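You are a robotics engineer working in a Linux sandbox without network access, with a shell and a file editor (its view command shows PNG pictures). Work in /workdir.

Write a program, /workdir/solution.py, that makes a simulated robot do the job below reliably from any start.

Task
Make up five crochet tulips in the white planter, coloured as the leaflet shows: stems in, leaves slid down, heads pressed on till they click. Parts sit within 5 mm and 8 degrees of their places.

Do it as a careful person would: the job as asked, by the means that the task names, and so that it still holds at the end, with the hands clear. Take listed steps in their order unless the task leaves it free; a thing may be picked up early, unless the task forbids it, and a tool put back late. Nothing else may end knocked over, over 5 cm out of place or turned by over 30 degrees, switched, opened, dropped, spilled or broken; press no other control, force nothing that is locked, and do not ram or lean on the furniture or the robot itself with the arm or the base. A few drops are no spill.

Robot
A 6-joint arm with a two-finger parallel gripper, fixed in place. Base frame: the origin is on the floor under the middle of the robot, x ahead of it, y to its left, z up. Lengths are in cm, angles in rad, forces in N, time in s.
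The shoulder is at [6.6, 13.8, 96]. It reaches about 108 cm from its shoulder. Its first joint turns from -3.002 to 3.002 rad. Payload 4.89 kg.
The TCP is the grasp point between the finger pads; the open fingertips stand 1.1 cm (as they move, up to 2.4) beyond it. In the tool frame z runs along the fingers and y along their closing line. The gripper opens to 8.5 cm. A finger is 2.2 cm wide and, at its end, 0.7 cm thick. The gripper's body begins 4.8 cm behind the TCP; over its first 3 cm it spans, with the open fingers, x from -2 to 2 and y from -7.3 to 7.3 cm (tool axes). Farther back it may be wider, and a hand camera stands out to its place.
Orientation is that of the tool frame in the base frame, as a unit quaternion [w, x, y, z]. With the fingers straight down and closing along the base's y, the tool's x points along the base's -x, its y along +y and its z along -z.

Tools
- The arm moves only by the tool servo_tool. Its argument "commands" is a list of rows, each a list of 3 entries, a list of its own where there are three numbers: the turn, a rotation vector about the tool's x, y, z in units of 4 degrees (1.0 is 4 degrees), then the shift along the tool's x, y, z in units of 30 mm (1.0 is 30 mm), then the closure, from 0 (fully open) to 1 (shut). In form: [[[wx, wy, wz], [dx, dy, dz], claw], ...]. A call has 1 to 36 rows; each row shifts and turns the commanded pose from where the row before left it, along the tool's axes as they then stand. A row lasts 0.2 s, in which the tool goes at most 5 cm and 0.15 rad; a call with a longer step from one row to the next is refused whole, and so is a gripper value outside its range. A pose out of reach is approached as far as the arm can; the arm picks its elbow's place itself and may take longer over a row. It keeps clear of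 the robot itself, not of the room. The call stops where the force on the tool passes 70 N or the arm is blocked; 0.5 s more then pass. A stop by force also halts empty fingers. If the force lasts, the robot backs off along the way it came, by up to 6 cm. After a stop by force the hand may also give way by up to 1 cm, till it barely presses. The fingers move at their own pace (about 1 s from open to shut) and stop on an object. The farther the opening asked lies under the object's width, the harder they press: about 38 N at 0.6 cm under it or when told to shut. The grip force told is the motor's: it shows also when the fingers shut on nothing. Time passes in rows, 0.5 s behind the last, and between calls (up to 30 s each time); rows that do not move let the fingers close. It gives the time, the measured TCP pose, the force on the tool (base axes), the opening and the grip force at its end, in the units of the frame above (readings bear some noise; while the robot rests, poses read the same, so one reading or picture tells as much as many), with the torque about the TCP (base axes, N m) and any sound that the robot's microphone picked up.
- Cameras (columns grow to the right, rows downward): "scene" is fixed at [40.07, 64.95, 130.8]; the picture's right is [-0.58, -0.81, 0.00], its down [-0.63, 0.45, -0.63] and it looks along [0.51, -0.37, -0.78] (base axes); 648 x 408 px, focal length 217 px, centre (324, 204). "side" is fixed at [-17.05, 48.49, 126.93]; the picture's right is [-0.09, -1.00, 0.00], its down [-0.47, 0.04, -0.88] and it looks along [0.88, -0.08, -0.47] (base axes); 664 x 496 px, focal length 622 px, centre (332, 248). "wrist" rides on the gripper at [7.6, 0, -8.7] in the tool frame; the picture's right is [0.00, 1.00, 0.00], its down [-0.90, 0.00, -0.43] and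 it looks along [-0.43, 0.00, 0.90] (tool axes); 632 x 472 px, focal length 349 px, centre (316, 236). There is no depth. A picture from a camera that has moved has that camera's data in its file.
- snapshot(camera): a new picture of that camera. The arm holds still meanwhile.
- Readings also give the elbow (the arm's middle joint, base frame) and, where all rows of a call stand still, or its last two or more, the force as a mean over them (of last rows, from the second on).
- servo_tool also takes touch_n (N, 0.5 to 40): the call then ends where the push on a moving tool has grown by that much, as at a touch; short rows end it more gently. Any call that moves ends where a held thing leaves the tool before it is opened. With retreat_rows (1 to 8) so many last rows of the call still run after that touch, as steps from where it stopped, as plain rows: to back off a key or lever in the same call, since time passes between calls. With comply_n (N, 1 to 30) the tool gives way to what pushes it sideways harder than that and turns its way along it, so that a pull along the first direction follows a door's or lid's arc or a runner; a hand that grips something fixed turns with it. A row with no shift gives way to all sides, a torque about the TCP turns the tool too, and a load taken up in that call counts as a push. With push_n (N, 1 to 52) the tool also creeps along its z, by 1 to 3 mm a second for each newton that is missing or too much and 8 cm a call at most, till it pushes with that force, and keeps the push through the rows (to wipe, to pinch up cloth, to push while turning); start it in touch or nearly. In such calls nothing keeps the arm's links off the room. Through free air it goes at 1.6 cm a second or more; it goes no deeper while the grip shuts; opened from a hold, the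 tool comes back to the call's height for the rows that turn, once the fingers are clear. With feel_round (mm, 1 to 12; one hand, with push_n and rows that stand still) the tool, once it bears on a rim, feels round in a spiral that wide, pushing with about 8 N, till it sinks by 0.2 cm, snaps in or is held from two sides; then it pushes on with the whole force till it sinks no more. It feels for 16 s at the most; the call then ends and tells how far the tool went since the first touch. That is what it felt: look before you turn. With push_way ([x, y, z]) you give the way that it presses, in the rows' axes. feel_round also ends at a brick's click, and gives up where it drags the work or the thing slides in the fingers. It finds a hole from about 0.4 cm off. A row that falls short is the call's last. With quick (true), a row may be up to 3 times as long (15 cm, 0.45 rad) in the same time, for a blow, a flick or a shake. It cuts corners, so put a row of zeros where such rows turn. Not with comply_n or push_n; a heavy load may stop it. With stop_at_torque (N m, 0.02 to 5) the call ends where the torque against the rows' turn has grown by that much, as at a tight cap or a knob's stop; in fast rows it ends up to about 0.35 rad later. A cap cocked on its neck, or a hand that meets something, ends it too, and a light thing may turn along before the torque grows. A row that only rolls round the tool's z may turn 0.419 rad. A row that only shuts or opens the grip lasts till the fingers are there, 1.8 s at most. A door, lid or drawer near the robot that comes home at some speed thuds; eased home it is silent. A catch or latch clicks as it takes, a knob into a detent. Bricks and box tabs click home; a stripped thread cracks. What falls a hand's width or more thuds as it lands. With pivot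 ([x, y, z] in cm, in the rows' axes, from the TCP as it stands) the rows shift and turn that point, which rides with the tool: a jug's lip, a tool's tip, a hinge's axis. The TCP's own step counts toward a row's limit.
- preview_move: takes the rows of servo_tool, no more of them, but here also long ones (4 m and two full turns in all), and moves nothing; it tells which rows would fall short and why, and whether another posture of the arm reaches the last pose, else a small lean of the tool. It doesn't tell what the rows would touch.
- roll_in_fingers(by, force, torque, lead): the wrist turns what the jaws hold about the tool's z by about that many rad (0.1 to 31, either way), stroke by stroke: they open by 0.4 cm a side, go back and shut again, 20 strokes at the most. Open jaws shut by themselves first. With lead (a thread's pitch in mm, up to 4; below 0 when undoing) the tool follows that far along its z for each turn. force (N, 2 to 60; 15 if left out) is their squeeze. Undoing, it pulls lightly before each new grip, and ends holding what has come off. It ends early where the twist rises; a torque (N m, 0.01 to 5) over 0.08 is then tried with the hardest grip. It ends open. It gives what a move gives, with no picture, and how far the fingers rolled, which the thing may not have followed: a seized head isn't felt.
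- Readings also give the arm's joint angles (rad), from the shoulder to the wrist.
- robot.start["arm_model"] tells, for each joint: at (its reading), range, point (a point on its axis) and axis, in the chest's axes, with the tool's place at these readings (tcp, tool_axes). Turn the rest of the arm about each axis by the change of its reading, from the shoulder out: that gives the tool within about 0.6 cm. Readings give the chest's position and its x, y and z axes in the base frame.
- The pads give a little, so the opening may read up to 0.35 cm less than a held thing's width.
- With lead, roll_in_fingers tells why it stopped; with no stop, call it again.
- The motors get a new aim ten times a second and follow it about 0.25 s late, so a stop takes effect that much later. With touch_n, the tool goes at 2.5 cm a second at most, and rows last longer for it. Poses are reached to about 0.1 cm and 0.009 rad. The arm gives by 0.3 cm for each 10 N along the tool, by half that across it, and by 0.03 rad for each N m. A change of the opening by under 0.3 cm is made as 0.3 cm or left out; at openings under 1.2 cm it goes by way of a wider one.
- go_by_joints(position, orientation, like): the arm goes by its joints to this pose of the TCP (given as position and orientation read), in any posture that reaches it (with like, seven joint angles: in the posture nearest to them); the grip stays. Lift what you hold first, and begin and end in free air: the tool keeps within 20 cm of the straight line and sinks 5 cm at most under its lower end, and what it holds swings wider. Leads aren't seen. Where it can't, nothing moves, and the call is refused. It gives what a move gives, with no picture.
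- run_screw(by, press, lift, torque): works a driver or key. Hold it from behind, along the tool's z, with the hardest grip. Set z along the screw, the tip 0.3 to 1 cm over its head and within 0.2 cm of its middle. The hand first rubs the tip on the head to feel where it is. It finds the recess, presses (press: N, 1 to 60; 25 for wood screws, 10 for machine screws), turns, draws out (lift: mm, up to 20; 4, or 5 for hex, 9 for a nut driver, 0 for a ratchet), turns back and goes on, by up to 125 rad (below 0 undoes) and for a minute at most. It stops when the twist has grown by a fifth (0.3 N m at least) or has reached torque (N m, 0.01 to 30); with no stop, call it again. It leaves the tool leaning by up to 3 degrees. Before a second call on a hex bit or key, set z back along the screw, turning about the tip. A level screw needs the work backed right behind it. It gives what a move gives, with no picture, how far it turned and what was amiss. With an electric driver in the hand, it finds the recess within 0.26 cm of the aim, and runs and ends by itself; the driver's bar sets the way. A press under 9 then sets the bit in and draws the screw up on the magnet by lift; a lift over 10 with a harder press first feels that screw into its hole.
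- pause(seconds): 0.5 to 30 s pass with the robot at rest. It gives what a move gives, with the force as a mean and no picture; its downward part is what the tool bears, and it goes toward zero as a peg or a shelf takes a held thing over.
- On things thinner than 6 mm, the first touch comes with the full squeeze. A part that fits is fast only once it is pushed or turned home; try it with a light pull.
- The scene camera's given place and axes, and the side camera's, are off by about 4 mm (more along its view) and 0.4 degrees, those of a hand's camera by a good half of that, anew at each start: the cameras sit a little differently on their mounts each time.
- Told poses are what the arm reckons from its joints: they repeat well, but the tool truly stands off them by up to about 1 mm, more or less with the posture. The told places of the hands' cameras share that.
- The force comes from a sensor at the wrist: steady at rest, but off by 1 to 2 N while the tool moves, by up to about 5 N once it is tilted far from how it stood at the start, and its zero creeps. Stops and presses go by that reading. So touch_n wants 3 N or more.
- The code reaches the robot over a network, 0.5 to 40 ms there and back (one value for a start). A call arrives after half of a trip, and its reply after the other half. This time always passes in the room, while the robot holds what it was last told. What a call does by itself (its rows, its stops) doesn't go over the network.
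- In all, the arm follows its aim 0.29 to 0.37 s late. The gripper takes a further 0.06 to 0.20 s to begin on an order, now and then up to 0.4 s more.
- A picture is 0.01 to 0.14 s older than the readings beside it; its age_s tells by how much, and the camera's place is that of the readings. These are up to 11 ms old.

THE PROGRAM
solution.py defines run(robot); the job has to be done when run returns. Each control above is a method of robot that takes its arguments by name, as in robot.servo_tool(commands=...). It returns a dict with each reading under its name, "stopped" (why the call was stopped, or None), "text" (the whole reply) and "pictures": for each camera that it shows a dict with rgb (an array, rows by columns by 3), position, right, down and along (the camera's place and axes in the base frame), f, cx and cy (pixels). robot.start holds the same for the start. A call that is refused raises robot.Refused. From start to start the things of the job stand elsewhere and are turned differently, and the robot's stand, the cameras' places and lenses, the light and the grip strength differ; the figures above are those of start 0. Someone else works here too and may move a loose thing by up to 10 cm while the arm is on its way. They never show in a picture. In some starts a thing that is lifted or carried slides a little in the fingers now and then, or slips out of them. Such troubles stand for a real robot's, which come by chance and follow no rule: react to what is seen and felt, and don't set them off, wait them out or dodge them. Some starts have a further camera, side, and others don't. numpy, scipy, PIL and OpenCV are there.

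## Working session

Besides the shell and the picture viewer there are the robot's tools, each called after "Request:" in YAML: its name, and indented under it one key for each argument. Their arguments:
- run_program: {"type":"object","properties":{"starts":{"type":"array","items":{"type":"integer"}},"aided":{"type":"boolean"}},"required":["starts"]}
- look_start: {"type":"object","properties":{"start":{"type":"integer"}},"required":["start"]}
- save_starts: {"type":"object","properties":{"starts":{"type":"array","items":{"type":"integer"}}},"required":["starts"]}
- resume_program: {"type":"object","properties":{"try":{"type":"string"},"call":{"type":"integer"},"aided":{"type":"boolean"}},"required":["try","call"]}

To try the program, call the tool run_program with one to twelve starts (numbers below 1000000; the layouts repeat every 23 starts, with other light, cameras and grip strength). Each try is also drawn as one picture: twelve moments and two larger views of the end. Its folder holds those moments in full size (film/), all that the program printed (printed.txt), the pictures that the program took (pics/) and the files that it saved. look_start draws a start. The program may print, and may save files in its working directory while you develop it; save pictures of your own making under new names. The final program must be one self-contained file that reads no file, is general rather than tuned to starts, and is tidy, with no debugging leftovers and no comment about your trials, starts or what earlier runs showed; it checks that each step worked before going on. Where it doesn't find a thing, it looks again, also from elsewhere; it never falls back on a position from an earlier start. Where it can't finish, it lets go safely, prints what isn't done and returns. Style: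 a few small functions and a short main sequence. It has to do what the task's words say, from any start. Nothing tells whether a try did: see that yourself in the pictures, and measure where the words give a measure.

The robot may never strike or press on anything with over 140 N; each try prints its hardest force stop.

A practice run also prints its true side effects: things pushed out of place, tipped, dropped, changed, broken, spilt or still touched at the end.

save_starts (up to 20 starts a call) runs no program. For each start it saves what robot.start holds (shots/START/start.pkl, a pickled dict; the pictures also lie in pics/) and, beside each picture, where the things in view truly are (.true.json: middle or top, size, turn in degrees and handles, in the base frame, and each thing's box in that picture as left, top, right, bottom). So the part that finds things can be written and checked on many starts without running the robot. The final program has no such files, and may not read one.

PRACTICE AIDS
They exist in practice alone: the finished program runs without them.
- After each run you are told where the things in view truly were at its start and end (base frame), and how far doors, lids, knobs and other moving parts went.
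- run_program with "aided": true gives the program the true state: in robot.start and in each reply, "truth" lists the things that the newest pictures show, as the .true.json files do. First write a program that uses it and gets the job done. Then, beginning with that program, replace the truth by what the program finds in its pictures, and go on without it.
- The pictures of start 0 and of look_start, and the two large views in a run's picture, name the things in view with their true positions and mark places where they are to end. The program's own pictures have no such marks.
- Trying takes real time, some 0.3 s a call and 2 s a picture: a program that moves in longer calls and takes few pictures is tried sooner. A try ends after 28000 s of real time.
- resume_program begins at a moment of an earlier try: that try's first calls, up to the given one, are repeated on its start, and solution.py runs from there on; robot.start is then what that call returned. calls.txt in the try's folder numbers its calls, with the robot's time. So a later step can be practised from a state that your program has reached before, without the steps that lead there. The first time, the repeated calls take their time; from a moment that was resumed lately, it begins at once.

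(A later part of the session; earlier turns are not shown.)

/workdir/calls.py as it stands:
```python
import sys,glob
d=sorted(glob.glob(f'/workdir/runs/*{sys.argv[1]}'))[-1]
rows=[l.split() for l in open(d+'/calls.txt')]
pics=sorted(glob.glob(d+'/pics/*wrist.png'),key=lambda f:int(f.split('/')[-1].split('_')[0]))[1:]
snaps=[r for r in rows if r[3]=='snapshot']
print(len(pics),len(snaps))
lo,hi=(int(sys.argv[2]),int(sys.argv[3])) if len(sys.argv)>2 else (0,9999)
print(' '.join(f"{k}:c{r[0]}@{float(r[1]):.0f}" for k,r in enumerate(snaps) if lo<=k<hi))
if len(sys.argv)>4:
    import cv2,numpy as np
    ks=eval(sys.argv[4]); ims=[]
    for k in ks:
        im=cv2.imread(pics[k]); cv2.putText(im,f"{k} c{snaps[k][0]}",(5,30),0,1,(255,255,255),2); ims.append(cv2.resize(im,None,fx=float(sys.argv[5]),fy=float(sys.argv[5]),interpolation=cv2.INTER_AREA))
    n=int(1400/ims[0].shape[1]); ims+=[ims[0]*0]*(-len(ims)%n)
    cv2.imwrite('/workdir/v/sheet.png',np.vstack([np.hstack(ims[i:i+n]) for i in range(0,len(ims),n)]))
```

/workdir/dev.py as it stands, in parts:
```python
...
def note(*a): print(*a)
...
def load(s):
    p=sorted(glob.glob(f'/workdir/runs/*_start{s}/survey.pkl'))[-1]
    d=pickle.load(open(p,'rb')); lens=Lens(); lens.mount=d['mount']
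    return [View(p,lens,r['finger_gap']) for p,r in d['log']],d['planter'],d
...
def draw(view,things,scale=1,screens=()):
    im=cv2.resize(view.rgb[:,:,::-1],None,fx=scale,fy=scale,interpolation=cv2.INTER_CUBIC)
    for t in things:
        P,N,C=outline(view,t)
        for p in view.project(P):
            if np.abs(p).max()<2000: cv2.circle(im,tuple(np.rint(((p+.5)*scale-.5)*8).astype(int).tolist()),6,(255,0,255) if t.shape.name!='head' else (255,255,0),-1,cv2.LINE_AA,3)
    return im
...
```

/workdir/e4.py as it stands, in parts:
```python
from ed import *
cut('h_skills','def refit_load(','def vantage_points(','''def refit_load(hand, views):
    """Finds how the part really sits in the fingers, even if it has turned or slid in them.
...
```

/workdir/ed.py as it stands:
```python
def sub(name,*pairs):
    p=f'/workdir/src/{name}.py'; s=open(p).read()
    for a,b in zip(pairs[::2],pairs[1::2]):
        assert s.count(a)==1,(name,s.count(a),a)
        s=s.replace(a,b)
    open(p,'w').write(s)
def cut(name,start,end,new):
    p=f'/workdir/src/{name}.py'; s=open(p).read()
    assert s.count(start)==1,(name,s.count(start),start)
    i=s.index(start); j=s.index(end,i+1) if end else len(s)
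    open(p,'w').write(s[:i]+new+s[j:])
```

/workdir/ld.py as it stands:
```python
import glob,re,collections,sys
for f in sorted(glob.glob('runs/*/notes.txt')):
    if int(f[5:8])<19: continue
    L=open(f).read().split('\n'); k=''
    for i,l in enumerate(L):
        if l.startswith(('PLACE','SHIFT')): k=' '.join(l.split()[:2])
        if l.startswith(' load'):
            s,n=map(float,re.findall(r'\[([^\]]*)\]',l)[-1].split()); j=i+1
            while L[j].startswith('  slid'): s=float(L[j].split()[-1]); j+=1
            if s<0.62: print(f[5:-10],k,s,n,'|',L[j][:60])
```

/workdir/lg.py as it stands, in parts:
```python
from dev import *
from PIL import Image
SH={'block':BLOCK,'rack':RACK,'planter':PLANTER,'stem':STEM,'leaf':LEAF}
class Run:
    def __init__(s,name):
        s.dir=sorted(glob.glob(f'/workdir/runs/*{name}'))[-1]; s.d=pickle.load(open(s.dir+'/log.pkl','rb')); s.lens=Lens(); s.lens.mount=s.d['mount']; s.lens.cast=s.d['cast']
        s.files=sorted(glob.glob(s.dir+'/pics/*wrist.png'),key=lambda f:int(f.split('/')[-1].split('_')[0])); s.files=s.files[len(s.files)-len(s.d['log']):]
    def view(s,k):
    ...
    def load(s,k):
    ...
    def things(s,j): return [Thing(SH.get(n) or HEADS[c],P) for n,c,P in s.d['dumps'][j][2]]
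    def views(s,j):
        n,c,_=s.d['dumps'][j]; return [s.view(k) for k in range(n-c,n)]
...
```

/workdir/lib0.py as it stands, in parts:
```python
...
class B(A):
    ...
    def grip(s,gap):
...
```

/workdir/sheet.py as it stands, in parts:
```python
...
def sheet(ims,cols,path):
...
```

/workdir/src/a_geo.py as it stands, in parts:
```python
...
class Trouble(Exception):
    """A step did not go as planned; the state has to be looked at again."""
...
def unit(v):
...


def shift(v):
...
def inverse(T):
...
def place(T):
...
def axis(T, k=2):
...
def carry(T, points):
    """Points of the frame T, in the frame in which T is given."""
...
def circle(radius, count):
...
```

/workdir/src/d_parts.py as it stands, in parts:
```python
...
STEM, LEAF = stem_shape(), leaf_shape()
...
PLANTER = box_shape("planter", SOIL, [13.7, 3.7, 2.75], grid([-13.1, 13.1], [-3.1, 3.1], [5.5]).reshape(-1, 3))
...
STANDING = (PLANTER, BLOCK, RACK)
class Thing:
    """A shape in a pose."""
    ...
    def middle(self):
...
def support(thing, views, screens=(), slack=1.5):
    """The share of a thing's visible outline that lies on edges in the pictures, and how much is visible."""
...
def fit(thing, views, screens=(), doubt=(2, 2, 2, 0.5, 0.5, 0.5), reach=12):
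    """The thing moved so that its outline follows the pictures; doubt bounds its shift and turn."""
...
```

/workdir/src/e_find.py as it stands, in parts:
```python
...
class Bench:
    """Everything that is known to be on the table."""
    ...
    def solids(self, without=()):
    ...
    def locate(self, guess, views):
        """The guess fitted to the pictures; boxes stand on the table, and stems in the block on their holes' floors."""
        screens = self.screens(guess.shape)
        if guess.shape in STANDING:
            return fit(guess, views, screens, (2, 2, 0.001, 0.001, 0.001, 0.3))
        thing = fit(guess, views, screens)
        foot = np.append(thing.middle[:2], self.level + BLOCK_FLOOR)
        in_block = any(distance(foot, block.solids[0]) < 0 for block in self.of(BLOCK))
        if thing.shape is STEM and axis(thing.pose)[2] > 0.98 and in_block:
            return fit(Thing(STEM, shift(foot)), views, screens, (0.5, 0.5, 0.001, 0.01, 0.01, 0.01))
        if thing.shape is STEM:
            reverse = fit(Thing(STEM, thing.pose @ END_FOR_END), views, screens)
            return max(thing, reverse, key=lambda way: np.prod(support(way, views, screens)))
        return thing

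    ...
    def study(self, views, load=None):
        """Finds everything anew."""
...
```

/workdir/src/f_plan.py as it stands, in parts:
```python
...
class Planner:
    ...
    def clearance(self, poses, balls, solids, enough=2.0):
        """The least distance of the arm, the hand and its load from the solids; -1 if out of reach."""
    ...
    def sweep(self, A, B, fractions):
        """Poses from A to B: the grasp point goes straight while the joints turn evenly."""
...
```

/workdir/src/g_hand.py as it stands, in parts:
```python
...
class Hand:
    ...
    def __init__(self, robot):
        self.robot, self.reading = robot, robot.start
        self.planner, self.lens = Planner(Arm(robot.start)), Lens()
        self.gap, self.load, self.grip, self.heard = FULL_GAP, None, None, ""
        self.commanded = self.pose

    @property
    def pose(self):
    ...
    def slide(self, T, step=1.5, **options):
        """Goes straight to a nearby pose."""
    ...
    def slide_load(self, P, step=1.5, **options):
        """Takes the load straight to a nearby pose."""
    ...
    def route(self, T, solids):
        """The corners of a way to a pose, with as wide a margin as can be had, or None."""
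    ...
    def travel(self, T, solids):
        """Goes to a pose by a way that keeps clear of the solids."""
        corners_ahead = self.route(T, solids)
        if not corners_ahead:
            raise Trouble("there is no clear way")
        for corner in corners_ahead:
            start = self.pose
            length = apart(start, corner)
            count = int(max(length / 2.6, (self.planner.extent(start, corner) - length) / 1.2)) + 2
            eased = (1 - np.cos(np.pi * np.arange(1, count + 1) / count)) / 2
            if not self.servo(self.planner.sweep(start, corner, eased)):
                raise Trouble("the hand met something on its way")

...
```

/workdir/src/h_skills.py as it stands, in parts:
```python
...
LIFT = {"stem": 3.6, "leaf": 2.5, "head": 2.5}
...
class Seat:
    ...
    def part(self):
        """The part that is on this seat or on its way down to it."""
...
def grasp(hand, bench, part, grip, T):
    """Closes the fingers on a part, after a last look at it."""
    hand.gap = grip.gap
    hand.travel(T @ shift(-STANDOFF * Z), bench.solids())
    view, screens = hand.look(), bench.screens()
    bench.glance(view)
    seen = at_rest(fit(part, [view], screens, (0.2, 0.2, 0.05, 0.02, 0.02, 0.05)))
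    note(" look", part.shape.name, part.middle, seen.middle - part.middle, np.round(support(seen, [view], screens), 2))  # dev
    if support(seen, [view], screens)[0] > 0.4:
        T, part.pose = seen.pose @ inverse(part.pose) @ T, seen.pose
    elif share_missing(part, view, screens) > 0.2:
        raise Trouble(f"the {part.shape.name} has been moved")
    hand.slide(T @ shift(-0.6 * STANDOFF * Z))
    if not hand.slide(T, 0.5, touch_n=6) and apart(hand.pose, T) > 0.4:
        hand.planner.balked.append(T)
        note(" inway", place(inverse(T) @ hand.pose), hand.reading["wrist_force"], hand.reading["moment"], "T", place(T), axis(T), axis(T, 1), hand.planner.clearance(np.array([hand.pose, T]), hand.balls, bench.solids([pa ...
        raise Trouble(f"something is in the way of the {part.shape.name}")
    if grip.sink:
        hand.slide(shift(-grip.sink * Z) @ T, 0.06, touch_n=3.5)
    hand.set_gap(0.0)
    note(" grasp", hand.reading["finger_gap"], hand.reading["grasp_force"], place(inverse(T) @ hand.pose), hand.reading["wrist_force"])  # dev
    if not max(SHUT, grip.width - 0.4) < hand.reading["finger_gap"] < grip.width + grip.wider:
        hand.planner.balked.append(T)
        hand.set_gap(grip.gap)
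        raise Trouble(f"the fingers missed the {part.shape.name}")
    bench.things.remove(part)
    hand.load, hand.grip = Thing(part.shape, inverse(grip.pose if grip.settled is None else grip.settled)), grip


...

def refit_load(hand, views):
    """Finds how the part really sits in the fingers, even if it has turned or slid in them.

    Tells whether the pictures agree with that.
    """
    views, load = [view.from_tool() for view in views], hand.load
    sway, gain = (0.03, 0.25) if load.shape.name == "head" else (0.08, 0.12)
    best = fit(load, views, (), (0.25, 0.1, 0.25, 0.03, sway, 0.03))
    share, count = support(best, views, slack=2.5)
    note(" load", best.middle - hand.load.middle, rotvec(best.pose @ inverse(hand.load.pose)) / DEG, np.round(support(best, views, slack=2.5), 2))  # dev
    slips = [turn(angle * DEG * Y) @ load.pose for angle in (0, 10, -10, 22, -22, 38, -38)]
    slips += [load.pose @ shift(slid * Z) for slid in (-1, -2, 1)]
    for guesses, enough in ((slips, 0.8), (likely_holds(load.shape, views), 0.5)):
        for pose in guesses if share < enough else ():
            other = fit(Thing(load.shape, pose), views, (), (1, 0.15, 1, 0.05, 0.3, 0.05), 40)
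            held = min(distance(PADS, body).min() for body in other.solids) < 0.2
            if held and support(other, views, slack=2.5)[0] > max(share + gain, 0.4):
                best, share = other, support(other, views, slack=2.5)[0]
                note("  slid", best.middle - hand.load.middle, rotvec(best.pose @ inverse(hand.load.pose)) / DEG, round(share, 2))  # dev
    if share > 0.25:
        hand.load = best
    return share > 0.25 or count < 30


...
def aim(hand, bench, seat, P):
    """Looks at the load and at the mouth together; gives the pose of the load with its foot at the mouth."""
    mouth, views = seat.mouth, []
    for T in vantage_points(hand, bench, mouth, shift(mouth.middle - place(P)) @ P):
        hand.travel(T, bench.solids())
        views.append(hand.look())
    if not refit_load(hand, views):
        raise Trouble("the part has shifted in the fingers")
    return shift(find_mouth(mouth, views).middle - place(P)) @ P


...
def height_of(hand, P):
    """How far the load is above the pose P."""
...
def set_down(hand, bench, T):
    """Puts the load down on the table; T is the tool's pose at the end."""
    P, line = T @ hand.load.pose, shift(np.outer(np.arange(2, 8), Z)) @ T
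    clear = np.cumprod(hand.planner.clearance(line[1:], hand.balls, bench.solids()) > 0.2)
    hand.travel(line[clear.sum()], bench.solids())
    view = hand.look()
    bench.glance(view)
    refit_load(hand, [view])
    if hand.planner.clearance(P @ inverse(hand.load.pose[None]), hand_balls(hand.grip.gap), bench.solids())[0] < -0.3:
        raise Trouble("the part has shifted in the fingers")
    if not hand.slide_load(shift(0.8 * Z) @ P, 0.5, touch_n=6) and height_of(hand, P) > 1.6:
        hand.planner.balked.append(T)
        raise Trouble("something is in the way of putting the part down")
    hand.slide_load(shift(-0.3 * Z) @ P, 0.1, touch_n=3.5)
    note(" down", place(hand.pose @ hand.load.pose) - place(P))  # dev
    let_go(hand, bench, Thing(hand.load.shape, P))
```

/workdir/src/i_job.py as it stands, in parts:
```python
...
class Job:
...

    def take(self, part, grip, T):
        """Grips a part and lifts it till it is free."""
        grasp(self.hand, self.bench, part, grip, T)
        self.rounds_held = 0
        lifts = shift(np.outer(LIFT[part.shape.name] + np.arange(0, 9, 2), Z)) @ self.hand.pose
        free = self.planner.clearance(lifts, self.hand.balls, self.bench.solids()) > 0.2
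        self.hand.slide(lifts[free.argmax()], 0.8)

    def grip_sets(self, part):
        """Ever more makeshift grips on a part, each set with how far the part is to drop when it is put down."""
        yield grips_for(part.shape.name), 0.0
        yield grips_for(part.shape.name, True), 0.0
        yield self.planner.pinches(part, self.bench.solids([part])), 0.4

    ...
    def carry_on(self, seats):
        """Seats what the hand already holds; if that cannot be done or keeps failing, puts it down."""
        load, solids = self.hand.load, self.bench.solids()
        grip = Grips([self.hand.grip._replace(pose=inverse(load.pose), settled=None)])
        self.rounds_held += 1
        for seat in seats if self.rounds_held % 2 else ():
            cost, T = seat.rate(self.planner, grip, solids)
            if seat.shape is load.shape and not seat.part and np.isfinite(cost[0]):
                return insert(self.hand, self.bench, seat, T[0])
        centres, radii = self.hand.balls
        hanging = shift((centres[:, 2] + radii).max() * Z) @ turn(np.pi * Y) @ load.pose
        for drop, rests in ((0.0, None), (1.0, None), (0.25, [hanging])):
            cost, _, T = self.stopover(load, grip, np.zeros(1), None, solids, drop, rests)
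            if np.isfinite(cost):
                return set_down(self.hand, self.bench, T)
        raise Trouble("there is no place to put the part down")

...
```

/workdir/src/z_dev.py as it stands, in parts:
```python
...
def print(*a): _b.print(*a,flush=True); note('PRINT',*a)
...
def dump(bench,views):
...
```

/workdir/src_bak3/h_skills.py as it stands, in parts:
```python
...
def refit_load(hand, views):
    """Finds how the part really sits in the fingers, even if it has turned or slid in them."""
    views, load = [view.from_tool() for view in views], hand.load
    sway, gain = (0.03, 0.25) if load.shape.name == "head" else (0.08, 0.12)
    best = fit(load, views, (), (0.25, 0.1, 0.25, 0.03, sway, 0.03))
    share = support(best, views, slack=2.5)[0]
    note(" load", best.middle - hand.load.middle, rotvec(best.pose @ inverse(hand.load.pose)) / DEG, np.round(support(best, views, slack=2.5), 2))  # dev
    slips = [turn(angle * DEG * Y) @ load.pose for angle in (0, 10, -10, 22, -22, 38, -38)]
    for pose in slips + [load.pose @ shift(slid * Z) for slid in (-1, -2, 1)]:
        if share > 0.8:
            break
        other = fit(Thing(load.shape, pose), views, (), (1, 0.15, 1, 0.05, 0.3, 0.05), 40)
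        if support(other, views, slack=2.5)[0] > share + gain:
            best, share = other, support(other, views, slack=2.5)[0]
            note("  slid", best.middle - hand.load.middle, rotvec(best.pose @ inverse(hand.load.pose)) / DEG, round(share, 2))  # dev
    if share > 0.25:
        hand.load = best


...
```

View /workdir/v/sheet.png

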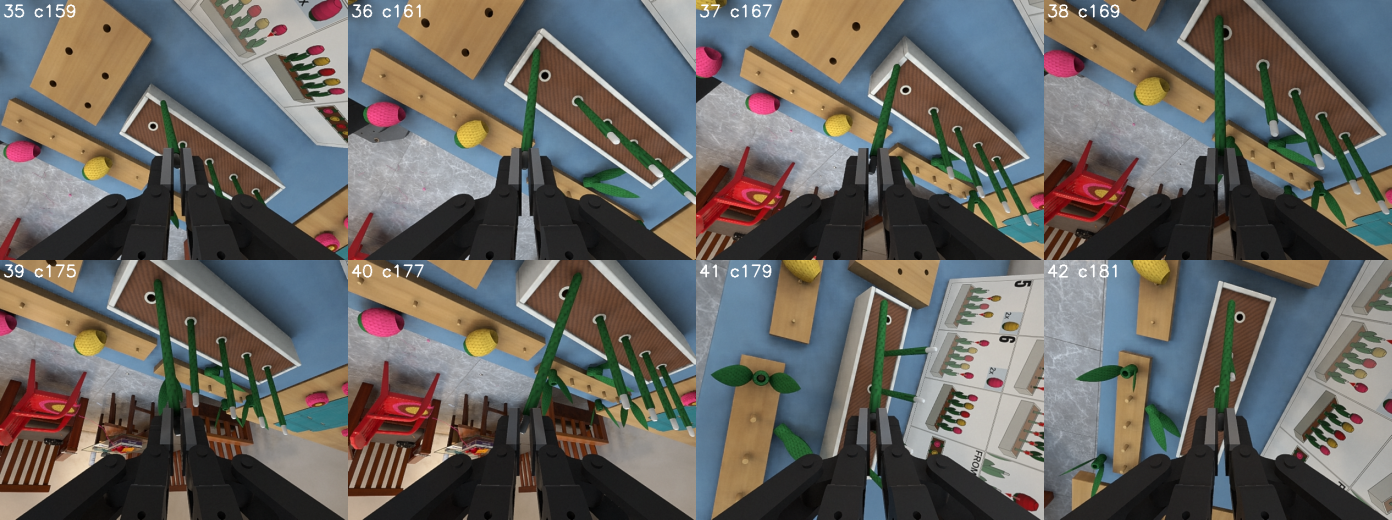

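```bash
cd /workdir && grep -v "  row" runs/038_start436/notes.txt | cut -c1-220 | grep -v "^ mouth\|^ home\|^ peck" | tail -62; tail -n 30 runs/038_start436/notes.txt | grep "  row"; cat v/rnd1.txt | grep -c ok; grep -A3 BAD v/rnd1.txt | grep -v "^ok" | cut -c1-300
```

```text
 grasp 0.09 32.7 [-0.42 -0.15 -0.23] [-2.6, 0.7, 6.7]
 load [ 0.22 -0.   -0.5 ] [1.63 1.19 0.35] [  0.92 130.  ]
 down [-0.06  0.    0.01]
 left [-0.05 -0.12 -0.03] [ 1.05 -0.07 -0.04] [  0.92 117.  ]
PLACE stem 4 grip 0 [0.41 0.39 0.06] t 210.9
 look stem [ 70.97 -41.22  82.33] [-0.03 -0.02  0.  ] [ 0.86 46.  ]
 grasp 0.75 39.9 [ 0.04  0.   -0.06] [-1.0, 0.7, 1.1]
 load [-0.02  0.01 -0.07] [ 0.   -0.76 -0.02] [  0.93 100.  ]
 left [ 0.01 -0.05  0.02] [-0.01  0.33  0.63] [ 0.88 40.  ]
PLACE stem 3 grip 13 [0.34 0.28 0.06] t 263.4
 look stem [ 76.16 -38.61  82.33] [ 0.04  0.05 -0.  ] [ 0.74 16.  ]
 grasp 0.75 39.3 [-0.01  0.   -0.02] [1.0, 0.0, -0.1]
 load [-0.03  0.01 -0.02] [ 0.01 -0.16  0.  ] [ 0.8 38. ]
 left [ 0.04 -0.01 -0.  ] [-0.07  0.15 -0.17] [ 0.71 14.  ]
PLACE stem 2 grip 13 [0.34 0.29 0.06] t 304.9
 look stem [ 70.98 -36.01  82.33] [ 0.01  0.02 -0.  ] [ 0.72 15.  ]
 grasp 0.81 40.3 [0.02 0.06 0.03] [1.1, 0.0, -0.3]
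 load [-0.04  0.01 -0.13] [ 0.11 -0.41  0.  ] [ 0.8 37. ]
 left [-0.02 -0.05 -0.  ] [ 0.32 -0.12 -0.15] [ 0.71 14.  ]
PLACE stem 1 grip 12 [0.27 0.27 0.  ] t 343.6
 look stem [ 65.78 -36.01  82.33] [-0.04 -0.01  0.  ] [ 0.82 30.  ]
 grasp 0.81 39.8 [-0.01  0.02  0.03] [-0.2, -0.1, 1.0]
 load [ 0.01  0.01 -0.12] [ 0.08 -0.47  0.01] [ 0.75 85.  ]
 left [-0.01 -0.01  0.  ] [-0.1  -0.25  0.84] [ 0.73 27.  ]
PLACE stem 0 grip 12 [0.27 0.27 0.  ] t 380.8
 look stem [ 65.78 -41.2   82.33] [-0.04  0.    0.  ] [ 0.79 31.  ]
 grasp 0.75 39.8 [-0.15 -0.09  0.01] [0.2, 0.2, 0.8]
 load [ 0.07  0.01 -0.09] [ 0.03 -0.25  0.  ] [ 0.9 89. ]
DROP stem [ 69.47 -50.24  80.23]
PRINT Looking again: the part has slipped out of the fingers
STUDY pic 60 19 things; weakest [0.82 0.82 0.84]
PLACE leaf 4 grip 41 [0.45 0.92 0.08] t 455.5
 look leaf [ 57.44 -83.28  76.73] [ 0.05 -0.06 -0.  ] [ 0.68 88.  ]
 grasp 0.09 31.9 [-0.03 -0.03  0.06] [0.7, 0.0, 0.3]
 load [ 0.02  0.05 -0.03] [-0.95 -0.59  0.43] [  0.98 223.  ]
 left [-0.02  0.06 -0.04] [ 0.03 -0.42  0.85] [ 0.87 89.  ]
PLACE leaf 3 grip 41 [0.46 0.89 0.08] t 505.7
 look leaf [ 59.85 -87.39  75.34] [ 0.03 -0.07  0.  ] [ 0.87 88.  ]
 grasp 0.2 33.3 [-0.03 -0.03 -0.08] [0.7, 0.7, -0.1]
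 load [0.09 0.09 0.06] [-2.67 -1.24 -3.71] [  0.99 222.  ]
 left [-0.09 -0.11 -0.03] [ 0.18 -0.22  0.9 ] [ 0.82 88.  ]
PLACE leaf 2 grip 41 [0.47 1.01 0.08] t 545.5
 look leaf [ 91.5  -18.5   75.33] [-0.02 -0.08  0.  ] [ 0.9 88. ]
 grasp 0.09 31.5 [-0.   -0.1   0.07] [0.1, -0.1, 2.4]
 load [ 0.03  0.05 -0.08] [-0.73 -0.48  0.61] [  0.92 218.  ]
DROP leaf [ 66.32 -63.76  91.99]
PRINT Looking again: the part has slipped out of the fingers
STUDY pic 82 19 things; weakest [0.14 0.22 0.64]
SHIFT leaf [ 66.18 -63.83  81.08] to [ 92.12 -21.29  81.13] 5.34 80 plain 0 0.0
 look leaf [ 66.18 -63.83  81.08] [ 0.02  0.05 -0.01] [ 0.67 55.  ]
 grasp 0.32 34.9 [ 0.04 -0.18 -0.21] [2.4, 0.0, 3.1]
STOPPED clock: 652.7 | position: [78.09, -44.47, 94.71] | orientation: [0.12, 0.223, 0.965, 0.07] | wrist_force: [0.9, -0.5, -0.8] | moment: [0.09, 0.09, 0.06] | finger_gap: 0.0 | grasp_force: 31.9 | joint angles: [-0.78
PRINT Looking again: the part has slipped out of the fingers
STUDY pic 94 18 things; weakest [0.7  0.7  0.76]
STUDY pic 105 19 things; weakest [0.47 0.49 0.61]
SHIFT leaf [ 68.22 -66.32  80.54] to [ 91.58 -20.47  81.08] 4.63 65 plain 0 0.0
PRINT Looking again: a planter is not where it was
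STUDY pic 117 19 things; weakest [0.42 0.42 0.58]
SHIFT leaf [ 68.21 -66.31  80.54] to [ 92.62 -21.54  81.  ] 5.06 67 plain 0 0.0
PRINT Looking again: a planter is not where it was
PRINT Not done: the stem of tulip 1, the stem of tulip 2, the stem of tulip 3, the stem of tulip 4, the stem of tulip 5, the leaf of tulip 1, the leaf of tulip 2, the leaf of tulip 3, the leaf of tulip 4, the leaf of tul
END 851.8
  row leaf [ 5.24 -0.06  5.18] [ 0.12 -0.06 -3.49] 0.64 0.0
  row stem [10.45  0.01  1.62] [ 0. -0.  0.] 0.06 0.36
  row stem [5.21 0.04 1.6 ] [ 0.  0. -0.] 0.09 0.31
  row stem [ 0.05 -0.02  1.6 ] [-0.  0.  0.] 0.02 0.51
  row stem [-5.19 -0.01  1.6 ] [-0. -0.  0.] 0.05 0.35
  row stem [-10.38   0.04   1.65] [ 0. -0. -0.] 0.06 0.34
  row leaf [9.97 0.28 5.16] [ 1.07 -0.54 61.69] 0.06 0.57
  row leaf [ 6.9  -0.01  5.19] [-0.01 -0.06  2.37] 0.88 0.01
  row leaf [ 7.07 -0.03  5.21] [-0.19  0.01 -0.05] 0.88 0.01
  row stem [-3.65 -0.24  1.67] [-0.  0.  0.] 0.49 0.0
  row stem [-8.69  0.02  1.69] [-0. -0. -0.] 0.47 0.0
  row leaf [ 7.1  -0.01  5.21] [-0.1   0.    0.01] 0.95 0.0
  row stem [-3.65 -0.24  1.67] [-0. -0.  0.] 0.42 0.0
  row stem [-8.69  0.02  1.69] [ 0.  0. -0.] 0.42 0.0
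  row stem [ 7.15 -0.04  1.71] [-0.  0.  0.] 0.58 0.0
60
```

View /workdir/runs/038_start436/film.png

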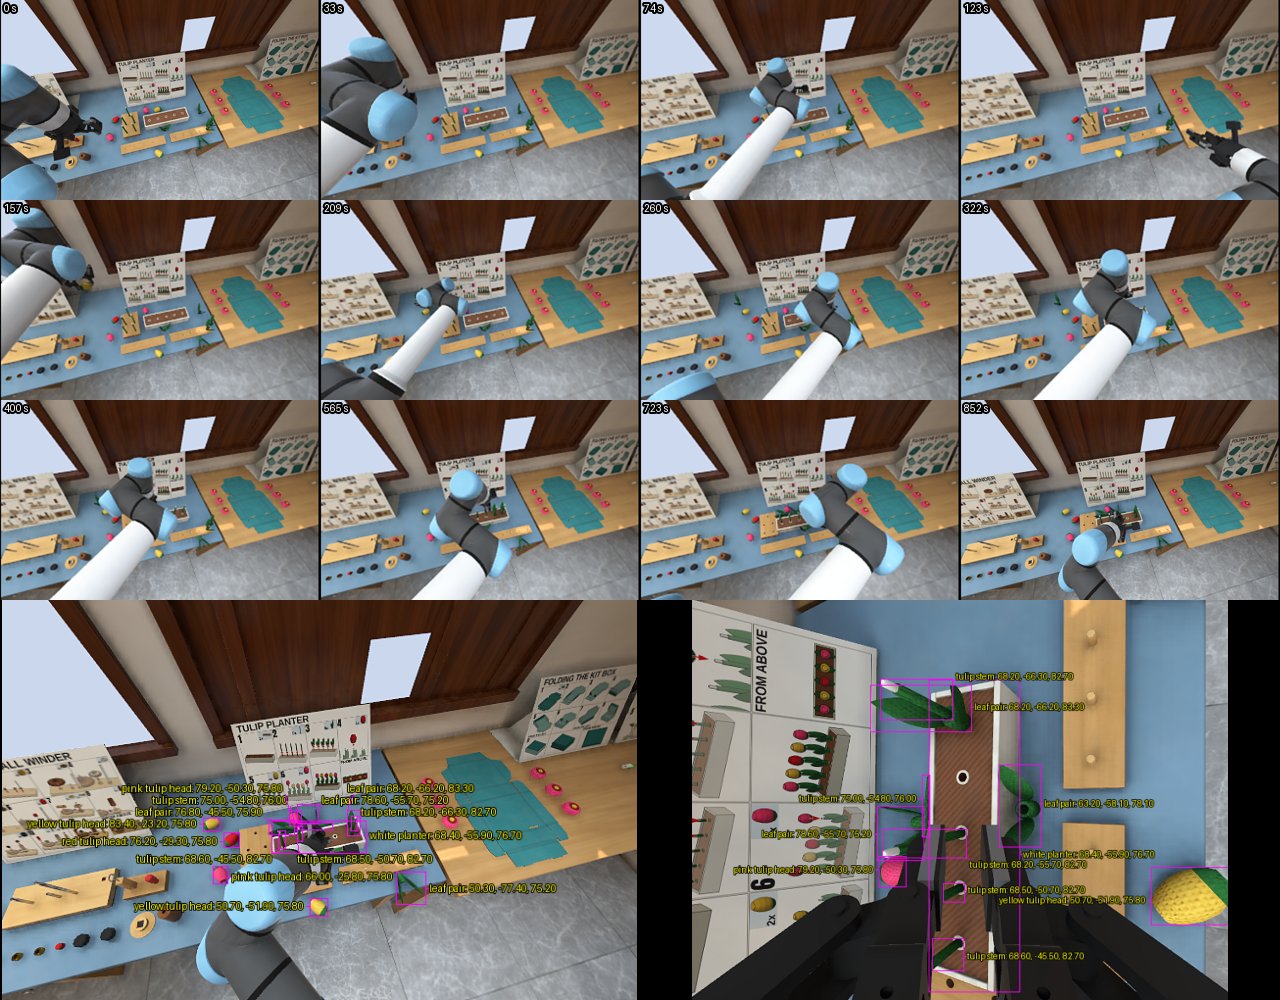

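```bash
cd /workdir && cat > t27.py <<'E'
from lg import *
R=Run('038_start436')
print([(n,c) for n,c,_ in R.d['dumps']])
for j in range(len(R.d['dumps'])):
    th=R.things(j); V=R.views(j)
    print(j,[ (t.shape.name,np.round(place(t.pose)[:2],1).tolist(),round(support(t,V,(),2.5)[0],2)) for t in th if t.shape in STANDING])
th=R.things(-1); V=R.views(-1); b=Bench(th[0])
for dx in (0,-2,-4,-6,2,4):
    f=b.locate(Thing(PLANTER,th[0].pose@shift(dx*X)),V); print(dx,place(f.pose),support(f,V,(),2.5))
j=3; th=R.things(j); V=R.views(j)
L=[t for t in th if t.shape is LEAF]
for t in L: print(t.middle,axis(t.pose),support(t,V,[th[0].solids[0]]))
ims=[draw(V[k],L,2)[100:700,250:1000] for k in (0,1,6,10)]
cv2.imwrite('v/sheet.png',np.vstack([np.hstack(ims[:2]),np.hstack(ims[2:])]))
E
OMP_NUM_THREADS=1 python t27.py; grep -n "rack\|STUDY" runs/038_start436/notes.txt | head -4
```

```text
[(12, 11), (24, 11), (60, 11), (82, 11), (94, 11), (105, 11), (117, 11)]
0 [('planter', [69.5, -60.6], np.float64(0.97)), ('block', [71.0, -39.1], np.float64(0.55)), ('rack', [57.5, -69.9], np.float64(0.52)), ('rack', [57.5, -44.2], np.float64(0.66))]
1 [('planter', [69.5, -60.6], np.float64(0.97)), ('block', [71.0, -39.1], np.float64(0.55)), ('rack', [57.5, -69.9], np.float64(0.52)), ('rack', [57.5, -44.2], np.float64(0.68))]
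2 [('planter', [69.5, -60.6], np.float64(0.91)), ('block', [71.0, -39.1], np.float64(0.57)), ('rack', [57.5, -70.0], np.float64(0.53)), ('rack', [57.5, -44.2], np.float64(0.68))]
3 [('planter', [69.5, -60.6], np.float64(0.73)), ('block', [71.0, -39.1], np.float64(0.58)), ('rack', [57.5, -69.2], np.float64(0.48)), ('rack', [57.5, -44.2], np.float64(0.66))]
4 [('planter', [68.3, -59.4], np.float64(0.65)), ('block', [71.0, -37.8], np.float64(0.54)), ('rack', [57.5, -69.0], np.float64(0.51)), ('rack', [57.5, -44.2], np.float64(0.66))]
5 [('planter', [68.4, -59.3], np.float64(0.63)), ('block', [71.0, -37.8], np.float64(0.54)), ('rack', [57.5, -67.4], np.float64(0.59)), ('rack', [57.5, -44.3], np.float64(0.77))]
6 [('planter', [68.3, -59.2], np.float64(0.65)), ('block', [70.9, -37.8], np.float64(0.54)), ('rack', [57.5, -66.7], np.float64(0.49)), ('rack', [57.5, -44.2], np.float64(0.68))]
0 [ 68.34 -59.2   73.93] (np.float64(0.6500802568218299), 620)
-2 [ 68.39 -55.95  73.93] (np.float64(0.8582930756843801), 618)
-4 [ 68.39 -55.95  73.93] (np.float64(0.8582930756843801), 618)
-6 [ 68.44 -52.72  73.93] (np.float64(0.7010135135135135), 589)
2 [ 68.31 -60.68  73.93] (np.float64(0.6061093247588425), 619)
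4 [ 68.27 -63.36  73.93] (np.float64(0.5335515548281505), 608)
[ 69.41 -70.86  80.54] [0. 0. 1.] (np.float64(0.8679706601466992), 406)
[ 69.41 -65.82  80.52] [-0. -0.  1.] (np.float64(0.6113636363636363), 437)
[ 63.18 -58.2   75.33] [-0.  0.  1.] (np.float64(0.9121140142517815), 418)
[ 53.08 -77.14  74.93] [-0.99 -0.13  0.07] (np.float64(0.8050632911392405), 392)
[ 66.18 -63.83  81.08] [ 0.49 -0.13  0.86] (np.float64(0.6754563894523327), 490)
1:STUDY pic 12 19 things; weakest [0.69 0.81 0.82]
3:PRINT Looking again: a rack is not where it was
4:STUDY pic 24 19 things; weakest [0.73 0.75 0.81]
60:STUDY pic 60 19 things; weakest [0.82 0.82 0.84]
```

View /workdir/v/sheet.png

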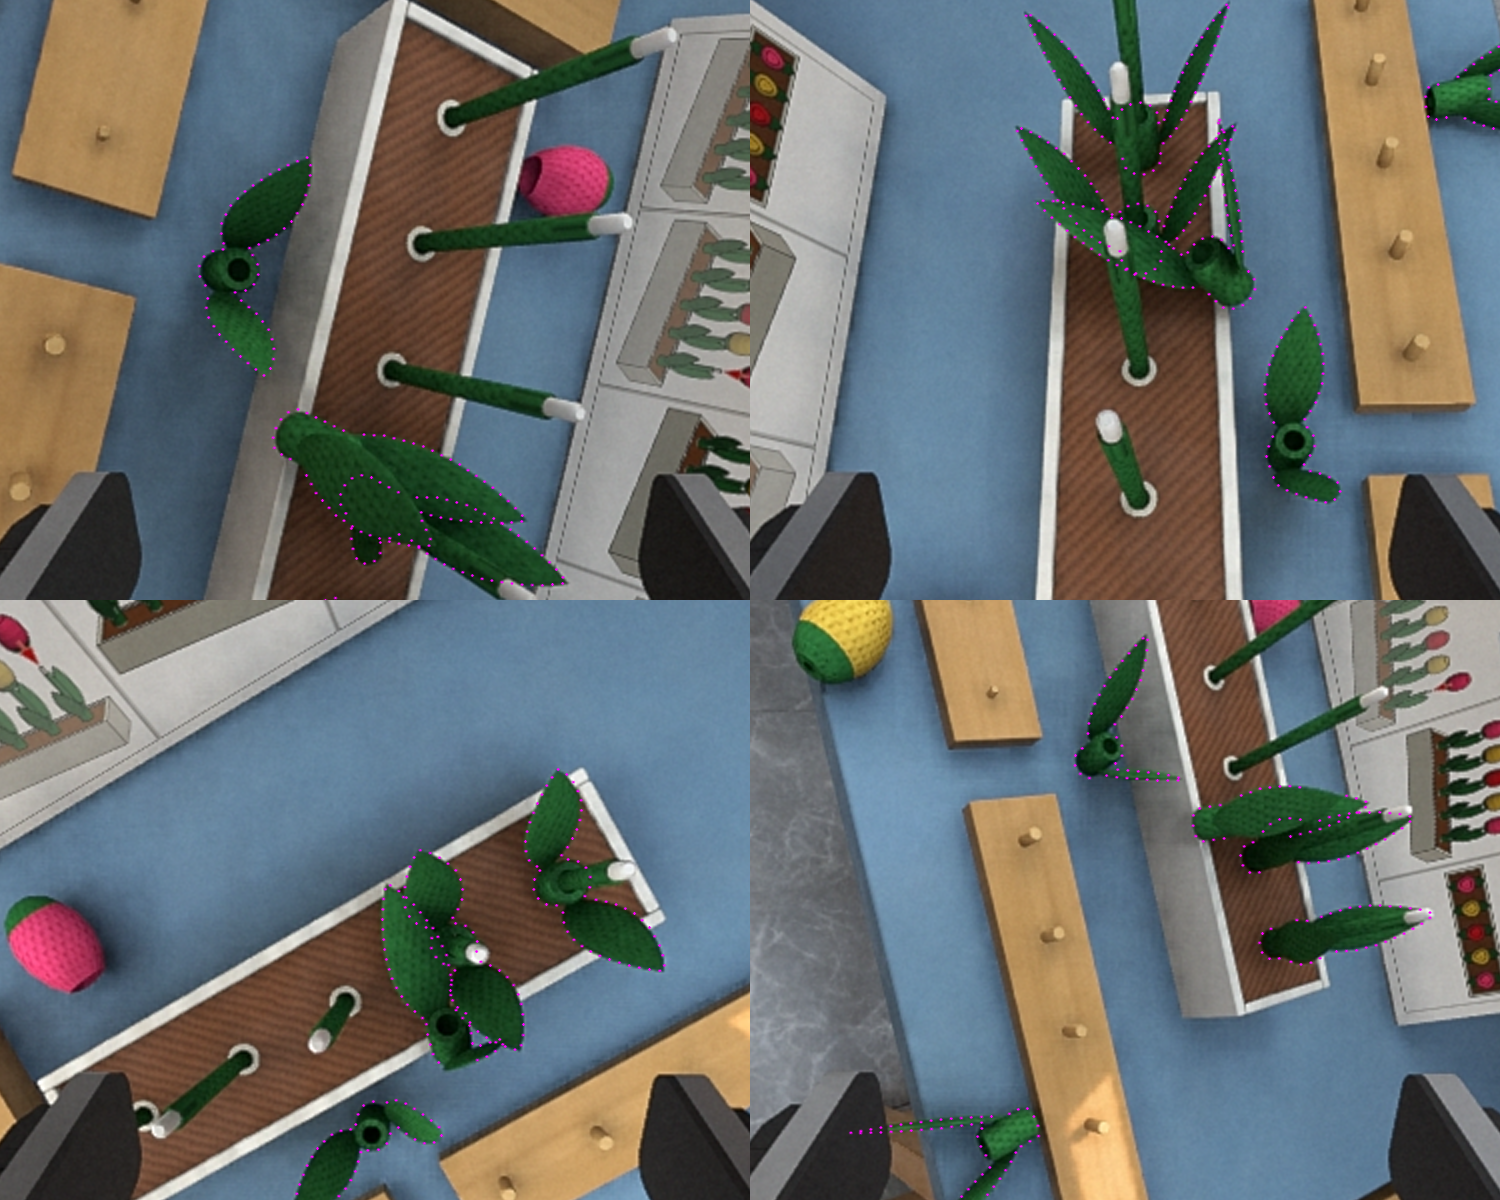

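```bash
cd /workdir && python ld.py | head -40; cat t21.py; cat v/rnd1.txt | grep -c ok; grep -A3 BAD v/rnd1.txt | grep -v "^ok" | cut -c1-300
```

```text
021_start91 PLACE stem 0.53 16.0 |  mouth [ 0.04 -0.02  0.02] [ 0.88 22.  ]
022_start47 PLACE stem 0.51 48.0 |  mouth [ 0.01 -0.02 -0.02] [ 0.88 23.  ]
022_start47 PLACE stem 0.28 66.0 |  mouth [ 0.01 -0.01 -0.01] [ 0.84 22.  ]
022_start47 PLACE stem 0.34 96.0 |  mouth [ 0.03 -0.03 -0.  ] [ 0.91 30.  ]
022_start47 SHIFT leaf 0.53 29.0 |  down [ 0.03 -0.04  0.04]
025_start128 PLACE stem 0.59 14.0 |  mouth [ 0.76  0.01 -0.  ] [ 0.88 22.  ]
027_start303 PLACE head 0.6 98.0 |  mouth [ 0.09  0.25 -0.01] [ 0.58 40.  ]
035_start300 PLACE stem 0.58 16.0 |  mouth [0.02 0.   0.01] [ 0.88 22.  ]
035_start300 PLACE stem 0.39 33.0 |  mouth [ 0.01 -0.01  0.01] [ 0.88 22.  ]
035_start300 PLACE stem 0.41 46.0 |  down [-0.02  0.01 -0.11]
035_start300 PLACE stem 0.24 14.0 |  mouth [0.02 0.   0.01] [ 0.8 12. ]
035_start300 SHIFT leaf 0.39 92.0 | STOPPED clock: 777.2 | position: [85.0, -23.68, 84.76] | ori
035_start302 PLACE head 0.58 117.0 |  mouth [-0.    0.35  0.07] [  0.42 119.  ]
036_start402 SHIFT stem 0.51 82.0 |  mouth [ 0.03 -0.03  0.01] [ 0.85 17.  ]
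038_start434 SHIFT stem 0.56 13.0 |  down [ 0.01 -0.02 -0.36]
038_start438 PLACE stem 0.55 17.0 |  mouth [ 0.01 -0.02  0.01] [ 0.88 22.  ]
038_start438 PLACE stem 0.37 105.0 |  mouth [ 0.03 -0.01 -0.01] [ 0.88 23.  ]
038_start438 PLACE stem 0.42 100.0 |  mouth [ 0.05 -0.02 -0.02] [ 0.67 27.  ]
038_start438 PLACE stem 0.5 112.0 |  mouth [0.06 0.   0.01] [ 0.62 31.  ]
038_start438 PLACE stem 0.57 4.0 |   row stem [10.38  0.02  1.6 ] [-0.  0. -0.] 0.81 0.0
from lg import *
import dev; dev.note=lambda *a:None
for name,j in eval(sys.argv[1]):
    R=Run(name); th=R.things(max(j-1,0)); b=Bench(th[0]); b.things=th if j else th[:1]; V=R.views(j); t=time.time(); b.study(V); ref=R.things(j)
    new=[(x.shape.name,np.round(x.middle,1).tolist(),round(x.share,2)) for x in b.things if not any(a.shape is x.shape and np.linalg.norm(a.middle-x.middle)<.3 for a in ref)]
    print(name,j,len(b.things),len(ref),f'{time.time()-t:.0f}s',new,flush=True)
64
```

```bash
cd /workdir && python - <<'E'
from ed import *
cut('i_job','    def take(self','    def grip_sets','''    def take(self, part, grip, T):
        """Grips a part and lifts it till it is free: straight up, or aslant if it lies under something."""
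        grasp(self.hand, self.bench, part, grip, T)
        self.rounds_held = 0
        ways = [Z] if axis(part.pose)[2] > 0.95 else unit([Z, *(Z + circle(0.6, 8)), *(Z + circle(2, 8))])
        lines = [shift(np.outer(LIFT[part.shape.name] + np.arange(-2, 9), way)) @ self.hand.pose for way in ways]
        rooms = np.array([self.planner.clearance(line, self.hand.balls, self.bench.solids(), 0.3) for line in lines])
        k = (rooms.sum(1) + 1.5 * (np.arange(len(ways)) == 0)).argmax()
        note(" lift", k, rooms[0], rooms[k]) if k else None  # dev
        self.hand.slide(lines[k][2 + (rooms[k, 2:] > 0.2).argmax()], 0.8)

''')
sub('i_job','''        for seat in seats if self.rounds_held % 2 else ():
''','''        for seat in seats if self.rounds_held % 2 and not self.hand.unsure else ():
''')
sub('e_find','''            return fit(guess, views, screens, (2, 2, 0.001, 0.001, 0.001, 0.3))
''','''            slid = [Thing(guess.shape, guess.pose @ shift(along * X)) for along in np.arange(-9, 10, 3)]
            fits = [fit(box, views, screens, (2, 2, 0.001, 0.001, 0.001, 0.3)) for box in slid]
            return max(fits, key=lambda box: support(box, views, screens, 2.5)[0])
''')
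sub('g_hand','''        self.commanded = self.pose

''','''        self.commanded, self.unsure = self.pose, False

''','''        """Goes to a pose by a way that keeps clear of the solids."""
        corners_ahead = self.route(T, solids)
''','''        """Goes to a pose by a way that keeps clear of the solids; warily if it is unsure how its load sits."""
        corners_ahead, care = self.route(T, solids), {"touch_n": 12} if self.load and self.unsure else {}
''','''self.planner.sweep(start, corner, eased)):''','''self.planner.sweep(start, corner, eased), **care):''')
sub('h_skills','''    hand.load, hand.grip = Thing(part.shape, inverse(grip.pose if grip.settled is None else grip.settled)), grip
''','''    hand.load = Thing(part.shape, inverse(grip.pose if grip.settled is None else grip.settled))
    hand.grip, hand.unsure = grip, False
''','''    """Finds how the part really sits in the fingers, even if it has turned or slid in them.

    Tells whether the pictures agree with that.
    """
''','''    """Finds how the part really sits in the fingers, even if it has turned or slid in them."""
''','''            if held and support(other, views, slack=2.5)[0] > max(share + gain, 0.4):
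                best, share = other, support(other, views, slack=2.5)[0]
''','''            rival, seen = support(other, views, slack=2.5)
            if held and seen > 12 and rival > max(share + gain, 0.4):
                best, share, count = other, rival, seen
''','''    if share > 0.25:
        hand.load = best
    return share > 0.25 or count < 30
''','''    hand.load, hand.unsure = best if share > 0.25 else load, share < 0.45 and count > 30
''','''    if not refit_load(hand, views):
''','''    refit_load(hand, views)
    if hand.unsure:
''','''np.arange(2, 8), Z)) @ T''','''np.arange(2, 14), Z)) @ T''',
'''    if not hand.slide_load(shift(0.8 * Z) @ P, 0.5, touch_n=6) and height_of(hand, P) > 1.6:
        hand.planner.balked.append(T)
        raise Trouble("something is in the way of putting the part down")
    hand.slide_load(shift(-0.3 * Z) @ P, 0.1, touch_n=3.5)
''','''    if hand.slide_load(shift(0.8 * Z) @ P, 0.5, touch_n=4):
        hand.slide_load(shift(-0.3 * Z) @ P, 0.1, touch_n=3.5)
    if height_of(hand, P) > 1.6 and not hand.unsure:
        hand.planner.balked.append(T)
        raise Trouble("something is in the way of putting the part down")
''')
E
sed -n '/^def set_down/,$p' src/h_skills.py; cat > t28.py <<'E'
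from lg import *
import dev,re; dev.note=lambda *a:None
from multiprocessing import Pool
def one(name):
    R=Run(name); th=R.things(0); b=Bench(th[0]); V=R.views(0); t=time.time(); b.study(V); ref=th
    I=inverse(b.planter.pose)
    new=[(x.shape.name,np.round(carry(I,x.middle[None])[0],1).tolist(),round(x.share,2),round(min(np.linalg.norm(a.middle-x.middle) for a in ref if a.shape is x.shape),1)) for x in b.things if not any(a.shape is x.shape and np.linalg.norm(a.middle-x.middle)<.3 for a in ref)]
    s=int(name.split('start')[1])
    if not __import__('os').path.exists(f'v/bench{s%23}.pkl'): pickle.dump(([(t.shape.name,t.shape.colour,t.pose) for t in b.things],b.walls+b.clutter,b.ground.__dict__),open(f'v/bench{s%23}.pkl','wb'))
    return f"{name} L{s%23} {len(b.things)} {len(ref)} {time.time()-t:.0f}s {[round(float(x.share),2) for x in b.things[:4]]} {new}"
names={}
for d in sorted(glob.glob('runs/0[23]*/log.pkl')):
    n=d.split('/')[1]
    if int(n[:3]) not in (32,33,34) and pickle.load(open(d,'rb'))['dumps'][:1] and pickle.load(open(d,'rb'))['dumps'][0][0]<20: names[int(n.split('start')[1])%23]=n
for n in [names[k] for k in sorted(names)][eval(sys.argv[1])]: print(one(n),flush=True)
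E
OMP_NUM_THREADS=1 timeout 560 python t28.py "slice(None,None,-1)"
```

```text
def set_down(hand, bench, T):
    """Puts the load down on the table; T is the tool's pose at the end."""
    P, line = T @ hand.load.pose, shift(np.outer(np.arange(2, 14), Z)) @ T
    clear = np.cumprod(hand.planner.clearance(line[1:], hand.balls, bench.solids()) > 0.2)
    hand.travel(line[clear.sum()], bench.solids())
    view = hand.look()
    bench.glance(view)
    refit_load(hand, [view])
    if hand.planner.clearance(P @ inverse(hand.load.pose[None]), hand_balls(hand.grip.gap), bench.solids())[0] < -0.3:
        raise Trouble("the part has shifted in the fingers")
    if hand.slide_load(shift(0.8 * Z) @ P, 0.5, touch_n=4):
        hand.slide_load(shift(-0.3 * Z) @ P, 0.1, touch_n=3.5)
    if height_of(hand, P) > 1.6 and not hand.unsure:
        hand.planner.balked.append(T)
        raise Trouble("something is in the way of putting the part down")
    note(" down", place(hand.pose @ hand.load.pose) - place(P))  # dev
    let_go(hand, bench, Thing(hand.load.shape, P))
038_start436 L22 19 19 18s [0.97, 0.55, 0.68, 0.68] [('rack', [12.3, -12.0, 1.2], np.float64(0.68), np.float64(3.0))]
038_start435 L21 19 19 16s [0.97, 0.48, 0.93, 0.85] []
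038_start434 L20 19 19 24s [0.97, 0.6, 0.78, 0.72] [('block', [-21.6, 0.8, 2.8], np.float64(0.6), np.float64(0.8))]
038_start433 L19 19 19 21s [0.97, 0.56, 0.82, 0.75] [('rack', [-14.9, -12.0, 1.2], np.float64(0.82), np.float64(4.8))]
038_start432 L18 19 19 24s [0.96, 0.55, 0.67, 0.62] []
021_start86 L17 19 19 19s [0.98, 0.61, 0.68, 0.65] []
025_start200 L16 19 19 20s [0.97, 0.61, 0.62, 0.59] []
021_start84 L15 19 19 22s [0.96, 0.62, 0.74, 0.69] []
022_start60 L14 19 19 21s [0.97, 0.52, 0.74, 0.72] []
025_start128 L13 19 19 21s [0.97, 0.56, 0.66, 0.61] []
036_start403 L12 19 19 19s [0.96, 0.62, 0.72, 0.65] []
036_start402 L11 19 19 21s [0.98, 0.63, 0.7, 0.47] []
036_start401 L10 19 19 23s [0.97, 0.65, 0.75, 0.67] []
036_start400 L9 19 19 23s [0.96, 0.48, 0.77, 0.75] []
027_start307 L8 19 19 18s [0.98, 0.75, 0.6, 0.57] []
035_start304 L5 18 18 18s [0.98, 0.57, 0.87, 0.7] []
027_start303 L4 19 19 20s [0.98, 0.62, 0.75, 0.73] []
035_start302 L3 19 19 17s [0.96, 0.68, 0.67, 0.63] []
038_start439 L2 19 19 23s [0.96, 0.57, 0.66, 0.59] []
038_start438 L1 19 19 24s [0.98, 0.65, 0.67, 0.63] []
038_start437 L0 19 19 23s [0.96, 0.66, 0.68, 0.66] []
```

```bash
cd /workdir && sed -i 's/P, 0.5, touch_n=4):/P, 0.5, touch_n=5):/' src/h_skills.py && python calls.py 037_start430 0 200 | tr ' ' '\n' | awk -F'[:@]' 'NR>2{printf "%s:%s ",$1,$3}'; echo; python calls.py 037_start423 0 200 | tr ' ' '\n' | awk -F'[:@]' 'NR>2{printf "%s:%s ",$1,$3}'
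```

```text
0:4 1:8 2:18 3:28 4:31 5:34 6:39 7:42 8:44 9:48 10:52 11:54 12:70 13:88 14:96 15:106 16:116 17:119 18:122 19:127 20:130 21:132 22:135 23:140 24:142 25:153 26:165 27:175 28:185 29:188 30:191 31:196 32:199 33:202 34:205 35:209 36:211 37:225 38:234 39:242 40:252 41:262 42:265 43:268 44:273 45:276 46:278 47:281 48:286 49:288 50:295 51:308 52:320 53:329 54:341 55:344 56:360 57:366 58:377 59:380 60:400 61:405 62:416 63:419 64:439 65:443 66:456 67:459 68:474 69:477 70:487 71:490 72:506 73:513 74:526 75:528 76:548 77:556 78:569 79:572 80:598 81:601 82:618 83:621 84:644 85:650 86:664 87:667 88:687 89:698 90:716 91:725 92:729 93:741 94:744 95:764 96:771 97:785 98:788 99:803 100:810 101:823 102:825 103:852 104:864 105:882 106:883 107:897 108:904 109:920 110:921 111:937 112:942 113:957 114:959 115:972 116:979 117:984 118:989 119:992 120:994 121:1000 122:1002 123:1005 124:1008 125:1013 126:1015 
0:2 1:7 2:17 3:27 4:29 5:32 6:38 7:40 8:43 9:45 10:49 11:51 12:70 13:91 14:102 15:110 16:124 17:127 18:143 19:149 20:162 21:165 22:181 23:186 24:198 25:201 26:216 27:221 28:233 29:236 30:253 31:255 32:266 33:269 34:284 35:288 36:310 37:313 38:333 39:350 40:375 41:378 42:398 43:414 44:429 45:433 46:453 47:458 48:481 49:484 50:504 51:513 52:527 53:530 54:550 55:557 56:575 57:578 58:591 59:599 60:614 61:615 62:632 63:646 64:679 65:681 66:698 67:712 68:725 69:737 70:749 71:751 72:754 73:760 74:762 75:765 76:767 77:770 78:773 79:788 80:808 81:812 82:830 83:843 84:857 85:858 86:875 87:882 88:888 89:893 90:895 91:898 92:904 93:906 94:909 95:911 96:915 97:918 
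```

```bash
cd /workdir && python calls.py 037_start430 0 1 "[12,13,14,15,26,27,38,39,40,41,46,47]" 0.55 >/dev/null
```

```text
(no output)
```

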